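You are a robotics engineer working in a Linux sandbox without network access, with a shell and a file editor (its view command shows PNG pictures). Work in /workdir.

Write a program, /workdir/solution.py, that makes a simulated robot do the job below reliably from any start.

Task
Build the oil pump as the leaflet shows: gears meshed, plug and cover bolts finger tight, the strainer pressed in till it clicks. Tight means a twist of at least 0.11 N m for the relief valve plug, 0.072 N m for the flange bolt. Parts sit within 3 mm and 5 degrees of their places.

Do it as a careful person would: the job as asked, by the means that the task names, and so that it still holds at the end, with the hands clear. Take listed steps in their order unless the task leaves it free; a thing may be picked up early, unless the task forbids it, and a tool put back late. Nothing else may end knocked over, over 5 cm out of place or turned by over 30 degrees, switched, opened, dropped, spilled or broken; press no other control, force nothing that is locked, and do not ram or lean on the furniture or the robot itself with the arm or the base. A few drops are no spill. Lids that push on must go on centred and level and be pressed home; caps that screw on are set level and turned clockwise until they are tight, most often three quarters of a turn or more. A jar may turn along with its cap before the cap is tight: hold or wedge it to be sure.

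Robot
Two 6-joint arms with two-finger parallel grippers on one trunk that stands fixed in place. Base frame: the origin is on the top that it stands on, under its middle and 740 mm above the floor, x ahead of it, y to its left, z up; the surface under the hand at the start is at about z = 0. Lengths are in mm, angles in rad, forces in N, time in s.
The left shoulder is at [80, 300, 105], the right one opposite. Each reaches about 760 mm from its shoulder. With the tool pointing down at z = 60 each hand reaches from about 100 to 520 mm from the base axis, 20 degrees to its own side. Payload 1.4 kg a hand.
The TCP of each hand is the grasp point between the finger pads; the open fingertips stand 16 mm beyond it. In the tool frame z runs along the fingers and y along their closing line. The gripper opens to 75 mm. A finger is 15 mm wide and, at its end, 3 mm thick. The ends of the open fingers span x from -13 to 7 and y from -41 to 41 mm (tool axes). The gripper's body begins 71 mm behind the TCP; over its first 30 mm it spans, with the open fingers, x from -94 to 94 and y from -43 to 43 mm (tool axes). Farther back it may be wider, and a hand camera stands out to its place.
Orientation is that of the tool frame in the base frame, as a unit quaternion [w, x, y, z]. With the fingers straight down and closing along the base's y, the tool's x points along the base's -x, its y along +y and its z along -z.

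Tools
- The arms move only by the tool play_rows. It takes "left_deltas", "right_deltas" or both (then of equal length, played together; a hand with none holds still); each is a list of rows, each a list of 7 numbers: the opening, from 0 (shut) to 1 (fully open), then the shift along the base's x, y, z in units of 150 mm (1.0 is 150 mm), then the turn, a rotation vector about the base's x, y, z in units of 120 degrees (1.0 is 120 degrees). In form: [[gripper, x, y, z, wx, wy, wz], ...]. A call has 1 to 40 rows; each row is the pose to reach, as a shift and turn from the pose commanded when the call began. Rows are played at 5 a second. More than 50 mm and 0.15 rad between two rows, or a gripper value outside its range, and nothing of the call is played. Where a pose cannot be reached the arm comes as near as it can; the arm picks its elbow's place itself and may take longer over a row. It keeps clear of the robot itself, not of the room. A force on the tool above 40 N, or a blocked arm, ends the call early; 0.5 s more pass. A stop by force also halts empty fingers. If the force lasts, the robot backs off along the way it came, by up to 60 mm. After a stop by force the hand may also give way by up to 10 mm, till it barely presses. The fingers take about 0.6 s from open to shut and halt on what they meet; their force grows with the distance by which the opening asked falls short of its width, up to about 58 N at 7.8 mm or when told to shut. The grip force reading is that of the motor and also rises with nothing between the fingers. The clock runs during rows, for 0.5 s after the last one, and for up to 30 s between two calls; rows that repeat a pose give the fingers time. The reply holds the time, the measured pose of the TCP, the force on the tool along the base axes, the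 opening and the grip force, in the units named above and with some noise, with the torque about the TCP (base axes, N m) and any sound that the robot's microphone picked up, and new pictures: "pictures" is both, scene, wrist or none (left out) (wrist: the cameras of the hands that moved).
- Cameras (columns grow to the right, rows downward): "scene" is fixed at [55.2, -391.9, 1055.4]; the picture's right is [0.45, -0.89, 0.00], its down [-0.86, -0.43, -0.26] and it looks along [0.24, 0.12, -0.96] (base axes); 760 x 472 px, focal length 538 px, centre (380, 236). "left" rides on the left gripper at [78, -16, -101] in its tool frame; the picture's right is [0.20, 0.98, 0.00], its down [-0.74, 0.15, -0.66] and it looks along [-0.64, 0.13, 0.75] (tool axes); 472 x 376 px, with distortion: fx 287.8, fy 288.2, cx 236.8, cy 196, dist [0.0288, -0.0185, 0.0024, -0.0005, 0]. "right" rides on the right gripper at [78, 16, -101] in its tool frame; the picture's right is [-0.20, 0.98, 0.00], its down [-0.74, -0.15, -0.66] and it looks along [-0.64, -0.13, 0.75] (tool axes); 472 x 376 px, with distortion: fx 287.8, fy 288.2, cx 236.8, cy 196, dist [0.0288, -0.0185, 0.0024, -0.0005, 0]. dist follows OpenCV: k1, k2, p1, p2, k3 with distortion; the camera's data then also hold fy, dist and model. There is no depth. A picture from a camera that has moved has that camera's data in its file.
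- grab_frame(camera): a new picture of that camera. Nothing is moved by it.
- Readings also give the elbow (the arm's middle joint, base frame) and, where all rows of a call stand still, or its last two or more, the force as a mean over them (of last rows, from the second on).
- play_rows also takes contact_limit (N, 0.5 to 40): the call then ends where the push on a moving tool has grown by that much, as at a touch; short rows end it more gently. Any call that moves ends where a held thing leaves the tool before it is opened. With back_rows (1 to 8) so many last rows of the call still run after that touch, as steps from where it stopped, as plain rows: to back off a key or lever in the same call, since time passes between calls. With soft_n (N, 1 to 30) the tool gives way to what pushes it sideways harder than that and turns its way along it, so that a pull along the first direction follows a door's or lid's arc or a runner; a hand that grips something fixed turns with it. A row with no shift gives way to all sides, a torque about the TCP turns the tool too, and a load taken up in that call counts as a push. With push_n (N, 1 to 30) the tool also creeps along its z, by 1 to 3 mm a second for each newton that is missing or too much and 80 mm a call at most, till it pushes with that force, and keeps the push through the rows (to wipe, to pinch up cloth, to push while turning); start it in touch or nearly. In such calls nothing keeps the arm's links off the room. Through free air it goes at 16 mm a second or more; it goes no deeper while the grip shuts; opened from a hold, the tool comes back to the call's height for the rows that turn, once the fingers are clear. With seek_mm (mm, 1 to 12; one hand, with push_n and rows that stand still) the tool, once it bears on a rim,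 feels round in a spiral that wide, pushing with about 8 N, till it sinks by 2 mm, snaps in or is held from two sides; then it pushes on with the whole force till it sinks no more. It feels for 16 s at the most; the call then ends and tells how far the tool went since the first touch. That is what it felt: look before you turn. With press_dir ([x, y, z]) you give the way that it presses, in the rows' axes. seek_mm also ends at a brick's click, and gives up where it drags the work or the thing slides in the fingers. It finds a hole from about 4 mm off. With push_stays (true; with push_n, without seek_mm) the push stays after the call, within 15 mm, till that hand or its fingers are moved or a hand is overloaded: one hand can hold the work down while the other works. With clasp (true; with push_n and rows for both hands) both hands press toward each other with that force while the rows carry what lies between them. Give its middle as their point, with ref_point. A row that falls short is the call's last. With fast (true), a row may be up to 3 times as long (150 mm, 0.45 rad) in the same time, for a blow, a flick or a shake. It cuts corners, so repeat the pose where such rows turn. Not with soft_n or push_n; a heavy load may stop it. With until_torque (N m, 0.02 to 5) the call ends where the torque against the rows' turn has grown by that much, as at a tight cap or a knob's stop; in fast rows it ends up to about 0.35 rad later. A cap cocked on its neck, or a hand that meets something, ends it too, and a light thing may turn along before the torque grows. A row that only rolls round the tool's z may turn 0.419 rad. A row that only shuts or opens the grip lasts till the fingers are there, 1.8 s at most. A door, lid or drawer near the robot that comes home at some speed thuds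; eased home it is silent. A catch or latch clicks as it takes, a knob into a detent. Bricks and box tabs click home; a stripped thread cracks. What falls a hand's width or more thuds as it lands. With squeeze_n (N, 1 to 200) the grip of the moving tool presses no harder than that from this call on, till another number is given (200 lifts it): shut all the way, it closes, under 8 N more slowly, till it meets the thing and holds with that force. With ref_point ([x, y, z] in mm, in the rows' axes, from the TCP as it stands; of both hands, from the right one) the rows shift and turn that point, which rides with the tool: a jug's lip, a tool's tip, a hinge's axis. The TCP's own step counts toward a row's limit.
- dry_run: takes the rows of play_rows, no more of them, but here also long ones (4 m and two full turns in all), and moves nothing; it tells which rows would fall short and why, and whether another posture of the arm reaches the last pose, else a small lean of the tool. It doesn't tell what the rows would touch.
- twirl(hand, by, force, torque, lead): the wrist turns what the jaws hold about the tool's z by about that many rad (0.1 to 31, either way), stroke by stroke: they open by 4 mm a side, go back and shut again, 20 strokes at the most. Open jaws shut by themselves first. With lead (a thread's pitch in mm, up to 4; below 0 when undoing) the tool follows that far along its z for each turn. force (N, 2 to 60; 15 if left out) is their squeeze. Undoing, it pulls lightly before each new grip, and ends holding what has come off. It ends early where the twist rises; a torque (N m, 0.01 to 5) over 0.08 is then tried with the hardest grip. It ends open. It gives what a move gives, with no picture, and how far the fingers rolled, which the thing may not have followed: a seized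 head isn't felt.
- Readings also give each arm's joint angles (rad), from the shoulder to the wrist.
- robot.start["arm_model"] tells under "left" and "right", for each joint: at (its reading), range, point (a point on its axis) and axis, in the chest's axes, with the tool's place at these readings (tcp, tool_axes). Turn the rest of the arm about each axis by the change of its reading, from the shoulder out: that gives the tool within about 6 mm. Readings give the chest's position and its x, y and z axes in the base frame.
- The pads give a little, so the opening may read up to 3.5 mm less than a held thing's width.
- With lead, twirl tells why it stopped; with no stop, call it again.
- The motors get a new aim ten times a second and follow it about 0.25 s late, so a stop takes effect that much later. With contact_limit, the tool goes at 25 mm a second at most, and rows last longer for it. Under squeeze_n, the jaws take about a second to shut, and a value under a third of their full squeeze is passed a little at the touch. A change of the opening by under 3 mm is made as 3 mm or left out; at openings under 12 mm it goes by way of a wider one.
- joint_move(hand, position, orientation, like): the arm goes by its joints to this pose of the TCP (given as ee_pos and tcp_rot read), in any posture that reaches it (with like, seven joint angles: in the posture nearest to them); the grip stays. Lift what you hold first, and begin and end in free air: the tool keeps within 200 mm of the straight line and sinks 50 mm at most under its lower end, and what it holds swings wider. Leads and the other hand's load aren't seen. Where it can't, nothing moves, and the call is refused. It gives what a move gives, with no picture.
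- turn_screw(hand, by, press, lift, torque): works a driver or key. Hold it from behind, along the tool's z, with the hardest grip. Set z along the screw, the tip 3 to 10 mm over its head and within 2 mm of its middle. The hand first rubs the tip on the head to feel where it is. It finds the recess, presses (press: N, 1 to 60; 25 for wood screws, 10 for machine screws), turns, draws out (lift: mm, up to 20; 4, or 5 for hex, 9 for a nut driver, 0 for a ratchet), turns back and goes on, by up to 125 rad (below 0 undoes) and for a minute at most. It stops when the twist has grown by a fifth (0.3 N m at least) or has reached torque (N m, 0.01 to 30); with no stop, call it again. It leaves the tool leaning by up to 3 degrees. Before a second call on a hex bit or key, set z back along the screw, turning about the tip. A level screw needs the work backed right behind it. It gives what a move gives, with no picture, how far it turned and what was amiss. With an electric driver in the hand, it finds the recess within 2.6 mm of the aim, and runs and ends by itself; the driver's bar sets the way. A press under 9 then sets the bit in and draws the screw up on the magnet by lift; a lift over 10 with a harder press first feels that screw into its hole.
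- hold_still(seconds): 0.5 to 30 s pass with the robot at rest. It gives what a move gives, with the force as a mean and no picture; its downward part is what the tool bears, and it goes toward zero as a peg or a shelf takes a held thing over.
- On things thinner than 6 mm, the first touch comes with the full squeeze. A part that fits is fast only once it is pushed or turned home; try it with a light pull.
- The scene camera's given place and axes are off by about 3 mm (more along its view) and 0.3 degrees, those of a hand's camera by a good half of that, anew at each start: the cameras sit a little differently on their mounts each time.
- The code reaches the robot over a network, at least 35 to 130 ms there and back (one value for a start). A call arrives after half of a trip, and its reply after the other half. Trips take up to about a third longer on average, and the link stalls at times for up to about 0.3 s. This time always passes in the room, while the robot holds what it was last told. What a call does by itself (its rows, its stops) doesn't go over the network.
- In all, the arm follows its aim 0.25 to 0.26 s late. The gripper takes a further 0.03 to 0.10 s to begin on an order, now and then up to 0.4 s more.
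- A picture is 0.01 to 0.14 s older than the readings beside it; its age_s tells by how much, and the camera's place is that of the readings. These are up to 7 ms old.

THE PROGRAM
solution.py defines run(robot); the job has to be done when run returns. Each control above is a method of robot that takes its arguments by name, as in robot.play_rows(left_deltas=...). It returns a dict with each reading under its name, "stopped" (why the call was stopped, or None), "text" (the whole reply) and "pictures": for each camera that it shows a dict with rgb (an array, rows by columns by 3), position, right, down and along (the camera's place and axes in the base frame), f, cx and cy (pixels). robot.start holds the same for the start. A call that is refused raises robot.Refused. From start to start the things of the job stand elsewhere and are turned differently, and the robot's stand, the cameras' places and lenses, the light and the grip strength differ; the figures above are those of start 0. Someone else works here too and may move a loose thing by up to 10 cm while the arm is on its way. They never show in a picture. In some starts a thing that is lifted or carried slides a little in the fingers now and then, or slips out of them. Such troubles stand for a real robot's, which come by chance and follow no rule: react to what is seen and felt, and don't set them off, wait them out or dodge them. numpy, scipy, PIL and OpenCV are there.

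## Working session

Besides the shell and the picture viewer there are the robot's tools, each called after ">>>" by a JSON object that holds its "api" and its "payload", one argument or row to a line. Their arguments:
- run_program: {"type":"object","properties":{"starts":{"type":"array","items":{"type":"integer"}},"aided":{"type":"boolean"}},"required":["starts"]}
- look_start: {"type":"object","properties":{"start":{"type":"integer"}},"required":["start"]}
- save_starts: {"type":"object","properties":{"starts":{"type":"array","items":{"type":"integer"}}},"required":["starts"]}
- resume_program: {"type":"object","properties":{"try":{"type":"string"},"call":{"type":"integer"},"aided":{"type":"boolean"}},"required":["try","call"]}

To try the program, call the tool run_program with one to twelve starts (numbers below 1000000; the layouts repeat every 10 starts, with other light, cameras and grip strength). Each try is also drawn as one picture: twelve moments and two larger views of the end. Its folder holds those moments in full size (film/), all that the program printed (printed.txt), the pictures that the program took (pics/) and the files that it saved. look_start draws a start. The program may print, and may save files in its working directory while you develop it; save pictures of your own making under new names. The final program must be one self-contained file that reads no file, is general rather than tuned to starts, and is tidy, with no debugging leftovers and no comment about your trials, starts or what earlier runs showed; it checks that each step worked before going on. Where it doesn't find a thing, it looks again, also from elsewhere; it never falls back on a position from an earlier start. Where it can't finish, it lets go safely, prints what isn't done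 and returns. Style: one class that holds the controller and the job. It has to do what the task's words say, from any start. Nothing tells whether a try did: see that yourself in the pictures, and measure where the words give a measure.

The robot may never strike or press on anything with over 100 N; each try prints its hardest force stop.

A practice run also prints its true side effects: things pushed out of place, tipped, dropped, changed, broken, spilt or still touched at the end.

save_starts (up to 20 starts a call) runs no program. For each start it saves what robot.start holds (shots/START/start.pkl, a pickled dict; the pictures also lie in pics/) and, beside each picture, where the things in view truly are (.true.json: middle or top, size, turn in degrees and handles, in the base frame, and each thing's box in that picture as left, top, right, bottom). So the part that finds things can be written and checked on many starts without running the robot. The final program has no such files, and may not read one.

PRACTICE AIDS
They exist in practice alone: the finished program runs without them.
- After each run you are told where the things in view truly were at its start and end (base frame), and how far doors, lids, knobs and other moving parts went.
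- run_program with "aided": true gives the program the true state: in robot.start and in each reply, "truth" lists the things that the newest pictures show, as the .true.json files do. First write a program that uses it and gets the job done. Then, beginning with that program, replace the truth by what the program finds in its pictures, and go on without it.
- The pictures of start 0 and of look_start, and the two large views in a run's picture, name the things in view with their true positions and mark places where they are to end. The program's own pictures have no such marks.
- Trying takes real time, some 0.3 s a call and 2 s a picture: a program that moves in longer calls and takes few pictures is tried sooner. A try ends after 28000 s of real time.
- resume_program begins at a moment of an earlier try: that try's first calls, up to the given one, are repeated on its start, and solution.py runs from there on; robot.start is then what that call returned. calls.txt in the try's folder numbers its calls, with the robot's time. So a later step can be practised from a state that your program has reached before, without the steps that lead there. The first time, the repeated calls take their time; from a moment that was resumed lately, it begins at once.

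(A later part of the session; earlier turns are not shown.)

```bash
cd /workdir/dev; cat m2_vision.py m3_arm.py
```

```text
# ---------------------------------------------------------------- matching shapes to pictures

def develop(picture, white=None):
    """A picture with its lens, its colours and a field of its edges' directions."""
    rgb = cv2.GaussianBlur(picture["rgb"].astype(np.float32), (0, 0), 0.7)
    logs = np.log(cv2.GaussianBlur(rgb, (0, 0), 0.7) + 1)
    colours = logs[..., [0, 2]] - logs[..., [1, 1]]
    if white is None:
        white = np.median(colours[225:265, 365:400], axis=(0, 1))
    return {"rgb": rgb, "colours": colours - white, "white": white, "field": edge_field(rgb), "blurred": {},
            "focal": np.array([picture["f"], picture.get("fy", picture["f"])]),
            "centre": np.array([picture["cx"], picture["cy"]]), "dist": picture.get("dist", np.zeros(5))}


def contrast(step, around):
    """Size of a step in red, green and blue against the light around it, a change of hue counting more."""
    step = step / (around + 12)
    grey = step.mean(-1, keepdims=True)
    return grey + 2.2 * (step - grey)


def edge_field(rgb):
    """Twice the direction of the edge normals as a vector, of length near 1 at clear edges."""
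    gx, gy = (contrast(cv2.Sobel(rgb, cv2.CV_32F, a, 1 - a) / 8, rgb) for a in (1, 0))
    field = np.dstack([(gx * gx - gy * gy).sum(-1), 2 * (gx * gy).sum(-1)])
    return field / ((gx * gx + gy * gy).sum(-1, keepdims=True) + 0.06 ** 2)


def project(view, points):
    xy = points[..., :2] / np.maximum(points[..., 2:], 1.0)
    x, y = np.moveaxis(np.clip(xy, -1.3, 1.3), -1, 0)
    k1, k2, p1, p2 = view["dist"][:4]
    r2 = x * x + y * y
    radial = r2 * (k1 + k2 * r2)
    bent = np.stack([x * radial + 2 * p1 * x * y + p2 * (r2 + 2 * x * x),
                     y * radial + p1 * (r2 + 2 * y * y) + 2 * p2 * x * y], -1)
    return (xy + bent) * view["focal"] + view["centre"]


def in_picture(view, pixels, margin=3):
    size = np.array(view["rgb"].shape[1::-1])
    return ((pixels > margin) & (pixels < size - 1 - margin)).all(-1)


def read(image, pixels):
    """Interpolated values of a many-channel image."""
    at = [pixels[..., 1], pixels[..., 0]]
    return np.stack([map_coordinates(image[..., k], at, order=1, mode="nearest") for k in range(image.shape[2])], -1)


def hidden(points, model, where, grow):
    """Which points (camera axes) lie behind the solids of a shape, these grown by a margin."""
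    if not len(model["faces"]):
        return np.zeros(len(points), bool)
    back = inv(where)
    start = carry(back, points)
    normals, offsets = model["faces"][:, :3].T, model["faces"][:, 3] - grow
    height = start @ normals + offsets
    slope = (back[:3, 3] - start) @ normals + 1e-9
    crossing = -height / slope
    enter = np.maximum.reduceat(np.where(slope < 0, crossing, 0), model["firsts"], axis=1)
    leave = np.minimum.reduceat(np.where(slope > 0, crossing, 1), model["firsts"], axis=1)
    return (enter < leave).any(1)


def unhidden(view, screens):
    """A mask of the pixels that show none of the screens."""
    mask = np.ones(view["rgb"].shape[:2], np.float32)
    for model, where in screens:
        for corners in model["solids"]:
            placed = carry(where, corners)
            cv2.fillConvexPoly(mask, cv2.convexHull(project(view, placed).astype(np.int32)), float(placed[:, 2].max() < 0))
    return cv2.erode(mask, np.ones((5, 5)))


def showing(view, model, where, screens):
    """The edge points of a shape that the camera sees past the shape itself and past the screens."""
    points, along = [model["points"]], [model["along"]]
    for (low, high), radius in model["sides"]:
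        axis = (high - low) / norm(high - low)
        toward = inv(where)[:3, 3] - low
        toward -= axis * (toward @ axis)
        near = min(radius / norm(toward), 1.0)
        toward /= norm(toward)
        for side in (1, -1):
            out = radius * (near * toward + side * np.sqrt(1 - near ** 2) * np.cross(axis, toward))
            line = stroke([low + out, high + out], 1.5 if radius < 12 else 3, 2)
            points.append(line["points"])
            along.append(line["along"])
    points, along = np.concatenate(points), np.concatenate(along)
    placed = carry(where, points)
    keep = np.flatnonzero(in_picture(view, project(view, placed)) & (placed[:, 2] > 20))
    for screen, at, grow in [(model, where, -0.35)] + [(screen, at, 0.6) for screen, at in screens]:
        keep = keep[~hidden(placed[keep], screen, at, grow)]
    cells = np.round(placed[keep, :2] / placed[keep, 2:] * max(where[2, 3], 100) / 1.3) @ [1, 1e4]
    keep = keep[np.sort(np.unique(cells, return_index=True)[1])]
    return points[keep], along[keep]


def edge_normals(view, where, points, along):
    pixels = project(view, carry(where, points))
    step = project(view, carry(where, points + 0.1 * along)) - pixels
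    return pixels, step[..., ::-1] * [-1, 1] / (norm(step, axis=-1, keepdims=True) + 1e-9)


def agreement(field, normals):
    nx, ny = normals[..., 0], normals[..., 1]
    return field[..., 0] * (nx * nx - ny * ny) + field[..., 1] * 2 * nx * ny


def likeness(colours, wanted):
    spread = 0.075 + 0.25 * norm(np.asarray(wanted) - BENCH, axis=-1)
    return np.exp(-0.5 * (norm(colours - wanted, axis=-1) / spread) ** 2)


def stands_out(view, model, where, colour):
    """How much more of a colour a shape's image has than the pixels round it, from -1 to 1."""
    inside = 1 - unhidden(view, [(model, where)])
    around = cv2.dilate(inside, np.ones((7, 7))) > inside
    inside = cv2.erode(inside, np.ones((7, 7))) > 0
    if not inside.any() or not around.any():
        return 0.0
    own, ground = (np.median(view["colours"][mask], axis=0) for mask in (inside, around))
    return np.clip((norm(ground - colour) - norm(own - colour)) / (0.6 * norm(np.subtract(colour, BENCH))), -1, 1)


def rate(view, model, where, poses, screens, blur=1.0):
    """How well a shape's edges agree with the picture at each of many poses near a given one."""
    points, along = showing(view, model, where, screens)
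    if len(points) < 8:
        return np.zeros(len(poses))
    some = slice(None, None, 1 + len(points) // 260)
    field = view["blurred"].get(blur)
    if field is None:
        field = view["blurred"][blur] = cv2.GaussianBlur(view["field"], (0, 0), blur)
    scores = []
    for batch in np.array_split(poses, 1 + len(poses) // 500):
        pixels, normals = edge_normals(view, batch, points[some], along[some])
        scores.append((agreement(read(field, pixels), normals) * in_picture(view, pixels)).mean(1))
    return np.concatenate(scores)


def nearest_edges(view, pixels, normals, reach):
    """For each point, the distance along its normal to the likeliest edge, and that edge's weight."""
    steps = np.arange(-reach - 1, reach + 1.1, 0.5)
    line = pixels[:, None] + steps[:, None] * normals[:, None]
    beside = 0.6 * normals[:, None, ::-1] * [-1, 1]
    profile = (read(view["rgb"], line + beside) + read(view["rgb"], line - beside)) / 2
    slope = profile[:, 2:] - profile[:, :-2]
    size = norm(contrast(slope, profile.mean(1, keepdims=True)), axis=-1)
    before, peak, after = size[:, :-2], size[:, 1:-1], size[:, 2:]
    steps = steps[2:-2]
    facing = np.clip(0.4 + agreement(read(view["field"], line[:, 2:-2]), normals[:, None]), 0, 1)
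    weight = facing * peak ** 2 / (peak ** 2 + 0.07 ** 2) * ((peak >= before) & (peak > after))
    best = np.arange(len(pixels)), np.argmax(weight * peak ** 0.3 * np.exp(-1.2 * (steps / reach) ** 2), axis=1)
    finer = 0.25 * (before - after)[best] / np.minimum((before - 2 * peak + after)[best], -1e-9)
    return steps[best[1]] + np.clip(finer, -0.5, 0.5), weight[best]


def refine(view, model, where, screens, prior, spread, reaches=(4, 3, 2, 1.5, 1.5)):
    """Fits a shape's pose (camera axes) to the picture's edges.

    The pose is held to `prior` with the standard deviations `spread`, in the prior's own axes.
    Returns the pose, the share of the edge points that found an edge, and their number.
    """
    six, spread = twist(inv(prior) @ where), np.asarray(spread, float)
    probes = np.r_[np.zeros((1, 6)), np.diag([1e-2] * 3 + [1e-4] * 3)]
    for reach in reaches:
        points, along = showing(view, model, prior @ nudge(six), screens)
        if len(points) < 8:
            return where, 0.0, 0
        pixels, normals = edge_normals(view, prior @ nudge(six + probes), points, along)
        slopes = ((pixels[1:] - pixels[0]) * normals[0]).sum(-1).T / probes[1:].sum(1)
        gaps, weights = nearest_edges(view, pixels[0], normals[0], reach)
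        step = np.zeros(6)
        for _ in range(4):
            trust = weights / (1 + ((gaps - slopes @ step) / (0.3 * reach)) ** 2) / 0.6 ** 2
            step = np.linalg.solve(slopes.T * trust @ slopes + np.diag(spread ** -2),
                                   slopes.T * trust @ gaps - six / spread ** 2)
        six = six + step
    share = np.mean(np.minimum(2 * weights, 1) * (abs(gaps - slopes @ step) < 0.8))
    return prior @ nudge(six), share, len(points)


def sweep(views, model, centre, reach, cell, turns):
    """Seeks a shape standing on the bench anywhere within `reach` of `centre`.

    Each view brings its camera's pose and a mask of the pixels that count.
    Returns the best few (score, pose), best first.
    """
    size = norm(np.r_[model["points"], model["spots"]][:, :2], axis=1).max()
    half, pad = int(reach / cell), int(size / cell) + 2
    axis = np.arange(-half - pad, half + pad + 1) * cell
    ground = np.stack(np.meshgrid(centre[0] + axis, centre[1] + axis), -1)
    levels, maps = {}, {}

    def seen_at(z):
        if z not in levels:
            field, colours, weight = 0.0, 0.0, 1e-3
            for view in views:
                points = carry(inv(view["camera"]), np.dstack([ground, np.full(ground.shape[:2], z)]))
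                pixels = project(view, points).astype(np.float32)
                rgb, tint, free = (cv2.remap(view[key], pixels, None, cv2.INTER_LINEAR)
                                   for key in ("rgb", "colours", "free"))
                near = cv2.erode(free, np.ones((3, 3)))[..., None] * (300 / np.maximum(points[..., 2:], 100)) ** 2
                field, colours, weight = field + near * edge_field(rgb), colours + near * tint, weight + near
            levels[z] = cv2.GaussianBlur(field / weight, (0, 0), 0.8), colours / weight, weight[..., 0] > 0.01
        return levels[z]

    def response(z, kind):
        if (z, kind) not in maps:
            field, colours, known = seen_at(z)
            if isinstance(kind, tuple):
                value = likeness(colours, kind) - 0.3
            else:
                value = agreement(field, np.array([-np.sin(kind * np.pi / 8), np.cos(kind * np.pi / 8)]))
            maps[z, kind] = (value * known).astype(np.float32)
        return maps[z, kind]

    lying = np.flatnonzero(abs(model["along"][:, 2]) < 0.1)
    lying = lying[~hidden(model["points"][lying] - [0, 0, 1e4], model, pose([0, 0, -1e4]), -0.35)]
    lying = lying[::1 + len(lying) // 170]
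    places = np.r_[model["points"][lying], model["spots"]]
    weights = np.r_[np.full(len(lying), 1 / len(lying)), np.full(len(model["spots"]), 0.6 / len(model["spots"]))]
    heights = 4.0 * np.round(places[:, 2] / 4)
    best = np.full((2 * half + 1,) * 2, -1.0, np.float32)
    best_turn = np.zeros(best.shape)
    for turn in turns:
        cells = np.round(carry(flat(0, 0, 0, turn), places)[:, :2] / cell).astype(int) + pad
        ways = np.round((np.arctan2(*model["along"][lying, 1::-1].T) + turn) * 8 / np.pi).astype(int) % 8
        score = np.zeros_like(best)
        for (i, j), z, kind, weight in zip(cells, heights, list(ways) + list(map(tuple, model["colours"])), weights):
            cv2.scaleAdd(response(z, kind)[j:j + len(best), i:i + len(best)], weight, score, score)
        best_turn[score > best] = turn
        best = np.maximum(best, score)
    found = []
    for _ in range(4):
        j, i = np.unravel_index(best.argmax(), best.shape)
        found.append((float(best[j, i]), flat(*ground[j + pad, i + pad], 0, best_turn[j, i])))
        cv2.circle(best, (int(i), int(j)), int(20 / cell), -1.0, -1)
    return found


def clearance(centres, radii, model, most=60.0):
    """Distance of balls from a shape's solids, up to `most`; below zero inside them."""
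    corners, radii = np.concatenate(model["solids"]), np.broadcast_to(radii, centres.shape[:-1])
    near = (np.maximum(corners.min(0) - centres, centres - corners.max(0)).max(-1) - radii < most)
    faces, gaps = model["faces"].astype(np.float32), np.full(near.shape, most)
    if near.any():
        batches = np.array_split(centres[near].astype(np.float32), 1 + near.sum() // 4000)
        found = [np.maximum.reduceat(batch @ faces[:, :3].T + faces[:, 3], model["firsts"], axis=1).min(1) for batch in batches]
        gaps[near] = np.minimum(np.concatenate(found) - radii[near], most)
    return gaps

# ---------------------------------------------------------------- the arm

JOINTS = [0, 1, 3, 4, 5, 6]
LEVER = np.array([1, 1, 1, 200, 200, 200.0])


def chain_of(start, hand):
    model, chest = start["arm_model"][hand], np.array(start["chest position"])
    axes = np.array(model["axis"])[JOINTS]
    low, high = np.array(model["range"])[JOINTS].T
    return {"at": np.array(model["at"])[JOINTS], "low": low + 0.03, "high": high - 0.03,
            "points": np.array(model["point"])[JOINTS] + chest, "axes": axes / norm(axes, axis=1)[:, None],
            "tool": frame(model["tcp"] + chest, model["tool_axes"])}


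def forward(chain, angles):
    """The tool's pose(s) at joint angles, their Jacobians and the joints' places."""
    angles = np.asarray(angles, float)
    link, points, axes = pose(np.zeros(angles.shape[:-1] + (3,))), [], []
    for k, (point, axis) in enumerate(zip(chain["points"], chain["axes"])):
        points.append(link[..., :3, :3] @ point + link[..., :3, 3])
        axes.append(link[..., :3, :3] @ axis)
        link = link @ pose(point, axis * (angles[..., k, None] - chain["at"][k])) @ pose(-point)
    tool, points, axes = link @ chain["tool"], np.stack(points, -2), np.stack(axes, -2)
    columns = np.concatenate([np.cross(axes, tool[..., None, :3, 3] - points), axes], -1)
    return tool, np.swapaxes(columns, -1, -2), points


def difference(goal, now):
    """Shift and turn, in base axes, from pose(s) to pose(s)."""
    return np.concatenate([goal[..., :3, 3] - now[..., :3, 3], twist(goal @ inv(now))[..., 3:]], -1)


def inverse(chain, goals, seed, offsets=0.0, lever=LEVER):
    """Joint readings that bring the tool to the goal(s), or as near as they can, and by how much they miss."""
    angles = np.broadcast_to(seed, goals.shape[:-2] + (6,))
    for _ in range(30):
        tool, jacobian, _ = forward(chain, angles + offsets)
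        error, rows = difference(goals, tool) * lever, np.swapaxes(jacobian, -1, -2) * lever
        if abs(error).max() < 0.01:
            break
        damping = (30 + 30 * norm(error, axis=-1))[..., None, None] * np.eye(6)
        for _ in range(2):
            step = np.linalg.solve(rows @ np.swapaxes(rows, -1, -2) + damping, rows @ error[..., None])[..., 0]
            rows = rows * np.where(step > 0, angles < chain["high"], angles > chain["low"])[..., None]
        step /= np.maximum(1, abs(step).max(-1, keepdims=True) / 0.4)
        angles = np.clip(angles + step, chain["low"], chain["high"])
    return angles, norm(error, axis=-1)


def heading(yaw, lean=0.0):
    """Tool orientation(s): fingers down, the camera behind them as seen along `yaw`, leaning out that way."""
    yaw, lean = np.broadcast_arrays(yaw, lean)
    return flat(0, 0, 0, yaw) @ pose(turn=np.stack([0 * lean, np.pi - lean, 0 * lean], -1))
```

```bash
cd /workdir/dev; sed -n 1,250p m4_job.py
```

```text
# ---------------------------------------------------------------- grips

# For each part: its width in the fingers, how high the fingertips come on it, the turn that leaves it the same,
# the tilts (degrees) at which it rests firmly on a level top, and others at which it may be found.
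GRIPS = {"spindle": (12, 33, 0, (0, 90), ()), "drive gear": (40.2, 42, PITCH, (90,), (62, 180)),
         "idler gear": (40.2, 15, PITCH, (0,), (90,)), "plunger": (15.7, 13, 0, (0, 90), ()),
         "spring": (13.7, 15, 0, (0, 90), ()), "plug": (22, 11, np.pi / 3, (0, 90), (70, 180)),
         "dowel": (10, 11, 0, (0, 90), ()), "cover": (28, 10, 2 * np.pi, (0,), ()),
         "bolt": (13, 20.4, np.pi / 3, (74, 104), (180,)), "strainer": (57, 58, 0, (71,), (180,))}
# The parts whose two ends are alike.
REVERSIBLE = ("spindle", "idler gear", "plunger", "spring", "dowel")
LEANS = rad(np.r_[-150:-50:10, -50:-24:5, -18, -12, -6, 0, 7, 14, 20:51:5, 60:151:10])
TIP, PAD = (2.5, 0, 16), np.array([2.0, 0, 12.5])
HOPELESS = 400


def corners_of(kind):
    return np.concatenate([piece["corners"] for piece in bulk(PARTS[kind])])


def size_of(kind):
    return np.ptp(corners_of(kind), axis=0).max() / 2


def colour_of(kind):
    return next(piece["colour"] for piece in PARTS[kind] if "colour" in piece)


def grip_axis(kind):
    return np.array([*(BOSS if kind == "cover" else (0, 0)), GRIPS[kind][1]])


def grips_on(kind, turns):
    """Tool poses that hold a part, in its own axes, by lean and turn; the last two leans take it by its ends.

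    Also gives for each lean the width held, and how ill it suits the work on the pump.
    """
    tall, tips = corners_of(kind)[:, 2].max(), np.array([(FRONT, 16), *FINGER[:2, 1::-1]]) - PAD[::2]
    lifts = np.minimum((np.c_[np.sin(LEANS), np.cos(LEANS)] @ tips.T).max(1), 5.8)
    grips = np.r_[flat(0, 0, GRIPS[kind][1] + lifts) @ heading(0, LEANS), pose([0, 0, tall / 2], np.outer([1, -1], [np.pi / 2, 0, 0]))]
    faults = np.interp(np.degrees(LEANS), [-56, -50, -15, 0, 40, 50, 60, 61], [HOPELESS, 70, 8, 0, 10, 30, 70, HOPELESS])
    return (flat(*grip_axis(kind)[:2], 0, turns) @ (grips @ pose(-PAD))[:, None],
            np.r_[[GRIPS[kind][0]] * len(LEANS), tall, tall][:, None], np.r_[faults, [HOPELESS] * 2][:, None])


def other_end(kind):
    """The turn that puts a part's top where its foot was."""
    return pose([0, 0, corners_of(kind)[:, 2].max() + corners_of(kind)[:, 2].min()], [np.pi, 0, 0])


def resting(kind, tilt):
    """The pose of a part that rests, tilted so far, with its middle over the origin."""
    turn = pose(turn=[0, rad(tilt), 0]) @ flat(0, 0, 0, GRIPS[kind][2] / 2 if tilt % 180 else 0)
    corners = carry(turn, corners_of(kind))
    return pose(-np.r_[(corners.min(0) + corners.max(0))[:2] / 2, corners[:, 2].min()]) @ turn


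# ---------------------------------------------------------------- the job

ROW_UNITS = np.array([150, 150, 150] + [rad(120)] * 3)
ROCKING = np.array([-0.016, -0.024, -0.008])
CONVINCING = 0.5
# How far a thing may be from where it is thought: before calibration, standing on the bench, just after a look.
UNSURE, ON_BENCH, STEADY = [30, 30, 15, 0.06, 0.06, 0.2], [15, 15, 3, 0.013, 0.013, 0.3], [1.5, 1.5, 0.8, 0.005, 0.005, 0.02]
# The same for a part: firm in the fingers, straight or aslant, after it has slid in them, and in its hole.
HELD, HELD_ASLANT = [1.0, 0.6, 0.25, 0.008, 0.02, 0.05], [0.3, 0.6, 0.6, 0.008, 0.02, 0.05]
SLID, SOCKETED = [1.5, 0.6, 1.0, 0.015, 0.1, 0.05], [0.3, 0.3, 0.2, 0.003, 0.003, 1]
# Rounds of views over the bench: the hand's distance from the base, its height, its lean and its bearings.
ROUNDS = [(240, 190, 14, (-14, 14, 42)), (310, 190, 20, (-20, 10, 40, 62)), (150, 160, 0, (60, 30))]
# The part of the bench that is searched, and the heights of the tops on which a fallen part can lie.
AREA, TOPS = ((40, 770), (-620, 240)), (0, 8, BLOCK_TOP, FLOOR, DECK, DECK + LID)
# The leaflet's steps: the part, its axis on the pump, and the height of its foot at the hole's mouth, when let go and at home.
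STEPS = ([("spindle", IDLER_AXIS, FLOOR, 37, 28), ("drive gear", DRIVE_AXIS, FLOOR, 33, 18), ("idler gear", IDLER_AXIS, DECK, 60, FLOOR),
          ("plunger", TOWER, DECK, 62, 15), ("spring", TOWER, DECK, 60, 37), ("plug", TOWER, DECK, DECK, 64)]
         + [("dowel", at, DECK, 64, 60) for at in DOWEL_HOLES] + [("cover", (0, 0), DECK + 8, DECK, DECK)]
         + [("bolt", at, DECK + LID, DECK, 64) for at in BOLT_HOLES] + [("strainer", BOSS, DECK + BOSS_TOP, 86, 84)])
# For each thread: its pitch, and the twist above friction (N m) that it is brought to.
THREADS = {"plug": (1.5, 0.25), "bolt": (1.25, 0.33)}
# Where a part is aimed beside its hole, one try after the other.
FEELING = [(0, 0), (0, 0), (-1.5, 0), (1.5, 0), (0, 1.3), (0, -1.3), (-3, 0), (3, 0)]


def need(condition, trouble):
    if not condition:
        raise RuntimeError(trouble)


class PumpBuilder:
    """Moves the right arm, keeps track of every thing and works through the leaflet.

    A stand is whatever carries parts: the pump, a block, the hand, or the spot under a loose part.
    Each part notes the stand that it is on (None if it is lost) and its pose there.
    """

    def __init__(self, robot):
        self.robot, self.state = robot, robot.start
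        self.chain = chain_of(robot.start, "right")
        self.hub = self.chain["points"][0, :2]
        self.body = shape(MAST + [prism(disc(66, *self.hub * [1, side], 16), 0, 165) for side in (1, -1)])
        picture = robot.start["pictures"]["right"]
        self.mount = inv(self.reading()) @ frame(picture["position"], [picture[k] for k in ("right", "down", "along")])
        self.offsets, self.bench, self.white, self.view = np.zeros(6), 0.0, None, None
        self.aim, self.doubt, self.opening, self.clicked = self.angles(), 0.5, 75.0, False
        self.stands = {}
        self.parts = [{"kind": kind, "on": block, "at": pose(place), "hole": [(block, pose(place))]}
                      for block in STOCK for kind, place, _ in STOCK[block]]
        self.parts += [{"kind": kind, "on": kind, "at": pose(), "hole": []} for kind in ("idler gear", "cover")]

    # ------------------------------------------------------------ where the arm is and can be

    def reading(self):
        return pose(self.state["right_ee_pos"], Rotation.from_quat(np.roll(self.state["right_tcp_rot"], -1)).as_rotvec())

    def angles(self):
        return inverse(self.chain, self.reading(), np.array(self.state["right_joint angles"])[JOINTS])[0]

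    def width(self):
        return self.state["right_gripper_width"]

    def tool_at(self, angles):
        """Where the tool truly is at these joint readings."""
        return forward(self.chain, angles + self.offsets)[0]

    def tool(self):
        return self.tool_at(self.angles())

    def bearing(self, where):
        return np.arctan2(where[..., 1, 3] - self.hub[1], where[..., 0, 3] - self.hub[0])

    def solve(self, goals):
        """Joint readings for true tool pose(s), and by how much they miss."""
        seed = np.tile(self.chain["at"] * [0, 1, 1, 1, 1, 0], goals.shape[:-2] + (1,))
        seed[..., 0] = self.bearing(goals)
        return inverse(self.chain, goals, seed, self.offsets)

    def gaps(self, centres, radii):
        """How far balls stay from the bench, the robot's own body and every known thing."""
        gaps = np.minimum(centres[..., 2] - radii - self.bench, clearance(centres, radii, self.body))
        for stand, where in self.stands.items():
            if self.pieces(stand):
                wary = 8 if stand == "leaflet" else 0
                gaps = np.minimum(gaps, clearance(carry(inv(where), centres), radii + wary, shape(bulk(self.pieces(stand)))))
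        return gaps

    def room(self, angles, widths, load=True):
        """How far the hand, its load and the forearm stay from everything at these joint readings."""
        tools, _, joints = forward(self.chain, angles + self.offsets)
        spread = np.broadcast_to(widths, angles.shape[:-1])[..., None, None] * HAND[:, 4:] * tools[..., None, :3, 1]
        forearm = joints[..., 2:3, :] + np.array([[0.5], [0.75], [1.0]]) * (joints[..., 3:4, :] - joints[..., 2:3, :])
        held = np.concatenate([np.zeros((0, 3))] + [piece["corners"][::3] for piece in bulk(self.pieces("hand")) if load])
        centres = np.concatenate([carry(tools, HAND[:, :3]) + spread, forearm, joints[..., 4:, :], carry(tools, held)], -2)
        return self.gaps(centres, np.r_[HAND[:, 3], [50] * 5, np.zeros(len(held))]).min(-1)

    def strain(self, goals, widths, above, margin=1):
        """How awkward each tool pose is, together with the pose some way above it."""
        widths, total = np.broadcast_to(widths, goals.shape[:-2]), 12 * abs(goals[..., 2, 1])
        total[(goals[..., 2, 2] > -0.5) | (widths > 75)] = HOPELESS
        for poses in (goals, pose([0, 0, above]) @ goals):
            left = total < HOPELESS
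            if left.any():
                angles, miss = self.solve(poses[left])
                spare = np.minimum(angles - self.chain["low"], self.chain["high"] - angles).min(1)
                total[left] += (40 * miss + 150 * np.maximum(0.1 - spare, 0) + 1.2 * abs(angles[:, 5])
                                + 7 * np.maximum(0.9 - angles[:, 2], 0))
                angles, left = angles[total[left] < HOPELESS], total < HOPELESS
                room = self.room(angles, widths[left], False)
                total[left] += 25 * np.maximum(-room - 1.5, 0) + np.maximum(margin - room, 0)
        return np.minimum(total, HOPELESS)

    # ------------------------------------------------------------ moving

    def play(self, path, opening=None, look=False, **limits):
        """Runs through joint readings, five a second. Tells whether nothing stopped it."""
        self.opening = self.opening if opening is None else float(np.clip(opening, 0, 75))
        path = np.r_[path, [path[-1]] * 2] if look else path
        for first in range(0, len(path), 40):
            some = path[first:first + 40]
            steps = difference(forward(self.chain, some)[0], forward(self.chain, self.aim)[0]) / ROW_UNITS
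            pictures = "wrist" if look and first + 40 >= len(path) else "none"
            self.state = self.robot.play_rows(right_deltas=[[self.opening / 75] + row for row in steps.tolist()],
                                              pictures=pictures, **limits)
            self.aim = some[-1]
            self.clicked |= "snap" in str(self.state.get("heard"))
            stopped = self.state["stopped"] or "out of reach" in self.state["text"]
            if stopped:
                self.aim, self.doubt = self.angles(), 0.9
                break
        if look:
            self.take_in((self.state["pictures"] or self.robot.grab_frame(camera="right")["pictures"])["right"])
        for part in self.parts:
            if part["on"] == "hand" and (self.width() < 0.6 * part["width"] or "left the tool" in str(stopped)):
                self.lose(part)
        return not stopped

    def grip(self, opening, **options):
        self.play(self.aim[None], opening, **options)

    def pace(self, way, stride=44):
        """Rows that go smoothly through closely spaced joint readings."""
        tools = forward(self.chain, way)[0]
        steps = difference(tools[1:], tools[:-1])
        ticks = np.r_[0, np.cumsum(np.max([norm(steps[:, :3], axis=1) / stride, norm(steps[:, 3:], axis=1) / 0.13,
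                                           abs(np.diff(way, axis=0)).max(1) / 0.16], axis=0))]
        at = ticks[-1] * (1 - np.cos(np.linspace(0, np.pi, 3 + int(ticks[-1] * np.pi / 2))[1:])) / 2
        return np.stack([np.interp(at, ticks, joint) for joint in way.T], 1)

    def lifted(self, angles, lifts):
        """Joint readings with the tool so much higher; it leans if it has to."""
        goals = flat(0, 0, lifts) @ self.tool_at(angles)
        return inverse(self.chain, goals, angles, self.offsets, LEVER * [1, 1, 1, 0.2, 0.2, 0.2])[0]

    def travel(self, goal, opening=None, **options):
        """Moves to a tool pose, no higher over whatever is in the way than it has to."""
        change, width = self.solve(goal)[0] - self.aim, max(self.opening, opening or 0)
        count = 5 + int(norm(difference(goal, self.tool_at(self.aim)) * LEVER) / 18)
        even, lifts, best = np.linspace(0, 1, count), np.r_[0:60:10, 60:181:15], np.inf
        for swing in (even, even ** 3, 1 - (1 - even) ** 3):
            level = self.aim + np.c_[swing, np.tile(even[:, None], 5)] * change
            room = self.room(self.lifted(level, lifts[:, None]), width)
            heights = lifts[(lifts[:, None] + 8 * np.maximum(16 - room, 0) + 30 * np.maximum(-room, 0)).argmin(0)]
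            along = np.r_[0, np.cumsum(norm(np.diff(self.tool_at(level)[:, :3, 3], axis=0), axis=1))]
            heights = (heights - 0.6 * abs(along - along[:, None])).max(1)
            heights = np.minimum(np.maximum.accumulate(heights), np.maximum.accumulate(heights[::-1])[::-1])
            legs = np.linspace(0, 1, 5)[:-1]
            way = self.lifted(np.r_[[level[0]] * 4, level, [level[-1]] * 4], np.r_[legs * heights[0], heights, legs[::-1] * heights[-1]])
            cost = heights.max() + 10 * np.maximum(12 - self.room(way[4:-4], width), 0).sum()
            if cost < best - 20:
                best, path = cost, way
            if best < 100:
                break
        arrived = self.play(self.pace(path, 30 if self.pieces("hand") else 44), opening, **options)
        need(arrived or (opening == 75 and not self.state["stopped"]), "the hand met something")

    def line(self, goal, step):
        """Tool poses on the straight way to a goal."""
        start = self.tool_at(self.aim)
        change = difference(goal, start)
        shares = np.linspace(0, 1, 2 + int(norm(change * LEVER) / step))[1:, None]
        return pose(start[:3, 3] + shares * change[:3], shares * change[3:]) @ pose(-start[:3, 3]) @ start

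    def steer(self, goals, pivot, rocking, **options):
        """Follows tool poses while rocking about a point on the tool, which keeps the joints from sticking."""
        sizes = np.broadcast_to(rocking, len(goals)) * (-1) ** np.arange(len(goals))
        turns = np.outer(sizes, carry(flat(0, 0, 0, self.bearing(goals[0])), [ROCKING])[0])
        points = carry(goals, [pivot])[:, 0]
        return self.play(self.solve(pose(points, turns) @ pose(-points) @ goals)[0], **options)

    def glide(self, goals, pivot=TIP, **options):
        """Follows tool poses through free air, comes to rest at the last and learns how far the arm trails."""
```

```bash
cd /workdir/dev; sed -n 251,460p m4_job.py
```

```text
        rocking = np.r_[np.full(len(goals), 0.7), np.linspace(1.5, 0, 9)]
        need(self.steer(np.r_[goals, [goals[-1]] * 9], pivot, rocking, **options), "the hand met something")
        need(self.tool()[2, 3] < goals[-1, 2, 3] + 4 or self.state["right_force"][2] < 14, "the hand rests on something")
        self.aim = self.aim + self.doubt * (self.angles() - self.aim)
        self.doubt = max(0.2, self.doubt / 2)

    def settle(self, goal, within=np.inf, pivot=TIP, step=5, **options):
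        """Goes straight to a pose, again and again while the tool rests too far from it."""
        for again in range(6):
            self.glide(self.line(goal, step), pivot, **options)
            if norm(difference(self.tool(), goal)[:3]) < within * (1 + again / 8):
                break

    def rise(self, height, step=7, rocking=0, **options):
        return self.steer(self.line(pose([0, 0, height]) @ self.tool_at(self.aim), step), TIP, rocking, **options)

    def park_left(self):
        """Draws the idle hand back beside its own base."""
        base = chain_of(self.robot.start, "left")["points"][0]
        shift = (base + [150, 90, 0] - self.state["left_ee_pos"]) * [1, 1, 0]
        rows = [[1.0, *(shift * share / 150).tolist(), 0.0, 0.0, 0.0] for share in np.linspace(0, 1, 13)[1:]]
        self.state = self.robot.play_rows(left_deltas=rows, pictures="none")

    # ------------------------------------------------------------ seeing

    def take_in(self, picture):
        self.view = develop(picture, self.white)
        self.white = self.view["white"]
        self.view.update(angles=self.angles(), width=self.width())

    def camera(self, view):
        return self.tool_at(view["angles"]) @ self.mount

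    def where(self, part):
        return (self.tool() if part["on"] == "hand" else self.stands[part["on"]]) @ part["at"]

    def pieces(self, stand, but=None):
        """A stand with the parts that it carries."""
        parts = [part for part in self.parts if part["on"] == stand]
        own = list(STANDS.get(stand, []))
        if stand == "pump" and not any(part["kind"] == "cover" for part in parts):
            own += OPEN_DECK
        return own + [piece for part in parts if part is not but for piece in moved(PARTS[part["kind"]], part["at"])]

    def screens(self, view, but=None):
        """What may hide things in a view: the gripper, its load and the known stands."""
        hand, back = gripper(view["width"]) + (self.pieces("hand") if but != "hand" else []), inv(self.camera(view))
        return [(shape(bulk(hand)), inv(self.mount))] + [(shape(bulk(self.pieces(stand))), back @ where)
                                                        for stand, where in self.stands.items() if stand != but and self.pieces(stand)]

    def match(self, view, stand, guess, slack, spread, but=None):
        """The pose of a stand in one view, sought `slack` mm around a guess, and how well it shows."""
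        doubtful = bulk(moved(PARTS[but["kind"]], but["at"])) if but else []
        model, screens, camera = shape(self.pieces(stand, but) + doubtful), self.screens(view, stand), self.camera(view)
        prior = start = inv(camera) @ guess
        size = max(norm(model["points"][:, :2], axis=1).max(), 2 * slack)
        while slack > 1:
            steps, pixels = np.linspace(-slack, slack, 9), slack / 4 * view["focal"][0] / norm(prior[:3, 3])
            poses = start @ flat(*grid(steps, steps, steps[1::3] / 2, steps[1:-1] / size).T)
            start = poses[rate(view, model, start, poses, screens, max(0.6 * pixels, 0.8)).argmax()]
            slack /= 4
        fit, share, count = refine(view, model, start, screens, prior, spread)
        return camera @ fit, share * min(1, count / (60 if stand in STANDS else 30))

    def see(self, stand, slack=0, but=None):
        """Brings a stand's pose up to date from the newest picture. Tells whether it shows there."""
        guess, spread, best = self.stands[stand], ON_BENCH if slack else STEADY, CONVINCING
        guess = flat(*guess[:3, 3], yaw_of(guess)) if slack else guess
        for reach in (slack, 16) if slack else (1.5, 5):
            where, share = self.match(self.view, stand, guess, reach, spread, but)
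            if stand in PARTS and size_of(stand) < 36:
                # A small thing's size tells little of its distance: go by the top that it lies on and by its last place.
                ray, trust = where[:3, 3] - self.camera(self.view)[:3, 3], np.array([1, 1, 3 if slack < 10 else 100])
                where[:3, 3] -= ray * ((where - guess)[:3, 3] * trust @ ray) / (ray * trust @ ray)
                share += 0.2 * stands_out(self.view, shape(self.pieces(stand)), inv(self.camera(self.view)) @ where, colour_of(stand))
            if share > best:
                best, self.stands[stand] = share, where
            self.note("see", stand, share, difference(where, guess))
            if best > 0.62:
                break
        return best > CONVINCING

    def see_part(self, part, spread, shifts=((0, 0, 0, 0, 0, 0),), least=0.0):
        """Fits one part's pose on its stand, from the likeliest of some shifts about the point where it is gripped.

        Tells how well it shows; the pose is kept only if that is above `least`.
        """
        view, stand, middle = self.view, part["on"], pose(grip_axis(part["kind"]))
        base = inv(self.mount) if stand == "hand" else inv(self.camera(view)) @ self.stands[stand]
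        others = bulk(self.pieces(stand, part))
        screens = self.screens(view, stand) + ([(shape(others), base)] if others else [])
        model, prior = shape(moved(PARTS[part["kind"]], inv(middle))), base @ part["at"] @ middle
        poses = prior @ nudge(shifts)
        start = poses[(rate(view, model, prior, poses, screens) - 0.004 * norm(np.array(shifts)[:, :3], axis=1)).argmax()]
        fit, share, count = refine(view, model, start, screens, prior, spread, (3, 2, 1.5, 1.5))
        share = share * min(1, count / 20) + (0 if stand == "hand" else 0.2 * max(stands_out(view, model, fit, colour_of(part["kind"])), 0))
        if share > least:
            part["at"] = inv(base) @ fit @ inv(middle)
        self.note("part", part["kind"], share, twist(inv(prior) @ fit), count)
        return share

    def note(self, *what):
        pass

    def look_at(self, place, spot=(10, 0, 75), away=None):
        """Takes a picture with a place at some spot before the fingers, if so told from another side than `away`."""
        rolls, leans = grid(rad([0, -35, 35, -70, 70]), rad([-10, 0, 10, 20, 30, 40, 50])).T
        yaws = self.bearing(pose(place)) + rolls
        goals = pose(place) @ heading(yaws, leans) @ pose(-np.array(spot))
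        costs = self.strain(goals, 75, 5, 20) + 8 * abs(leans) + (0 if away is None else 20 * (abs(wrap(yaws - away)) < 0.9))
        self.travel(goals[costs.argmin()], 75, look=True)
        return yaws[costs.argmin()]

    def look_around(self, radius, height, lean, bearings):
        views = []
        for bearing in rad(bearings):
            place = self.hub + radius * np.array([np.cos(bearing), np.sin(bearing)])
            self.travel(pose([*place, height]) @ heading(bearing, rad(lean)), 75, look=True)
            views.append(self.view)
        return views

    def glances(self, centre, count=18):
        """Yields views of the bench, each of the spots least seen so far that lie nearest to a place."""
        spots = grid(*[np.arange(*span, 20) for span in AREA], [self.bench + 8])
        apart = norm(spots[:, None, :2] - spots[:, :2], axis=-1)
        wanted = ((40 + norm(spots[:, :2] - centre[:2], axis=1)) ** -3 * (abs(norm(spots[:, :2] - self.hub, axis=1) - 410) < 310)
                  * (self.gaps(spots + [0, 0, 75], 0) > 0))
        away = None
        for _ in range(count):
            target = ((apart < 70) @ wanted).argmax()
            away = self.look_at(spots[target], (-25, 0, 140), away)
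            yield self.view
            points = carry(inv(self.camera(self.view)), spots)
            seen = in_picture(self.view, project(self.view, points), 15) & (points[:, 2] > 0) & (norm(points, axis=1) < 380)
            for model, where in self.screens(self.view):
                seen &= ~hidden(points, model, where, 3)
            wanted *= np.where(seen, 0.03, np.where(apart[target] < 70, 0.4, 1))

    # ------------------------------------------------------------ getting to know the bench

    def find(self, stand, views, centre=(380, -180), reach=420, spread=ON_BENCH):
        """Seeks an upright stand anywhere in some views. Tells whether it is now known."""
        self.stands.pop(stand, None)
        for view in views:
            view["camera"] = pose([0, 0, -self.bench]) @ self.camera(view)
            view["free"] = unhidden(view, self.screens(view))
        model = shape(self.pieces(stand))
        size = norm(model["points"][:, :2], axis=1).max()
        cell = 1.5 if size < 30 else 2.5
        turns = np.arange(0, PITCH if stand == "idler gear" else 2 * np.pi, max(1.3 * cell / size, 0.04))
        best = CONVINCING
        for _, guess in sweep(views, model, centre, reach, cell, turns):
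            guess = pose([0, 0, self.bench]) @ guess
            seen = [len(showing(v, model, inv(self.camera(v)) @ guess, self.screens(v, stand))[0])
                    / norm((inv(self.camera(v)) @ guess)[:3, 3]) for v in views]
            where, share = self.match(views[np.argmax(seen)], stand, guess, 6, spread)
            if share > best:
                best, self.stands[stand] = share, where
        self.note("found", stand, best, self.stands.get(stand, pose())[:3, 3])
        return best > CONVINCING

    def seek(self, stand, centre=(380, -180)):
        """Looks all over the bench for a stand whose place is not known."""
        need(any(self.find(stand, [view]) for view in self.glances(centre)), f"the {stand} is not to be seen")

    def fit_mount(self, views):
        """Finds the camera's true place from the outline of the open fingers."""
        model, given, places = shape(gripper(views[0]["width"])), inv(self.mount), []
        poses = given @ pose(grid(*[np.arange(-9, 9.1, 1.5)] * 3))
        start = poses[sum(rate(view, model, given, poses, []) for view in views[:3]).argmax()]
        for view in views:
            places.append(inv(refine(view, model, start, [], given, [5, 5, 5, 1e-5, 1e-5, 1e-5])[0])[:3, 3])
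        self.mount[:3, 3] = np.median(places, axis=0)

    def fit_joints(self, view, sightings):
        """Adds the pump in a view to the sightings, and finds the joints' offsets from all of them."""
        def misses(x):
            pumps = forward(self.chain, angles + np.r_[0, x[:5]])[0] @ self.mount @ seen @ pose([0, 0, DECK])
            return np.r_[(difference(pumps, flat(*x[5:]) @ pose([0, 0, DECK])) * LEVER).ravel(), x[:5] / 0.04, x[7] / 8]

        pump = self.stands["pump"]
        where, share = self.match(view, "pump", pump, 24, UNSURE)
        if share > 0.7 and len(showing(view, shape(OPEN_DECK), inv(self.camera(view)) @ where, self.screens(view, "pump"))[0]) > 130:
            sightings.append((view["angles"], inv(self.camera(view)) @ where))
            angles, seen = map(np.array, zip(*sightings))
            x = least_squares(misses, np.r_[self.offsets[1:], pump[:3, 3], yaw_of(pump)], loss="soft_l1", x_scale="jac").x
            self.offsets, self.bench, self.stands["pump"] = np.r_[0, x[:5]], x[7], flat(*x[5:])

    def survey(self):
        """Calibrates the camera and the joints on the pump, and finds everything else."""
        views, sightings = self.look_around(*ROUNDS[0]), []
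        self.fit_mount(views)
        more = (view for way in ROUNDS[1:] for view in self.look_around(*way))
        need(any(self.find("pump", [view], spread=UNSURE) for view in itertools.chain(views[::-1], more)), "the pump is not to be seen")
        pump = self.stands["pump"]
        for roll, lean in ((0, 25), (50, 25), (70, 0), (0, 5), (-70, 0), (-50, 25)):
            yaw = self.bearing(pump) + rad(roll)
            self.travel(flat(*pump[:2, 3], 130, yaw) @ pose([25, 0, 0]) @ heading(0, rad(lean)), look=True)
            self.fit_joints(self.view, sightings)
        views += self.look_around(*ROUNDS[1]) + self.look_around(*ROUNDS[2])
        for view in views:
            self.fit_joints(view, sightings)
        self.note("calibrated", len(sightings), np.degrees(self.offsets[1:]), self.bench, self.mount[:3, 3])
        need(len(sightings) > 3, "the pump does not show well enough")
        for stand in ("bolt block", "parts block", "leaflet", "cover", "idler gear"):
            self.find(stand, views)
```

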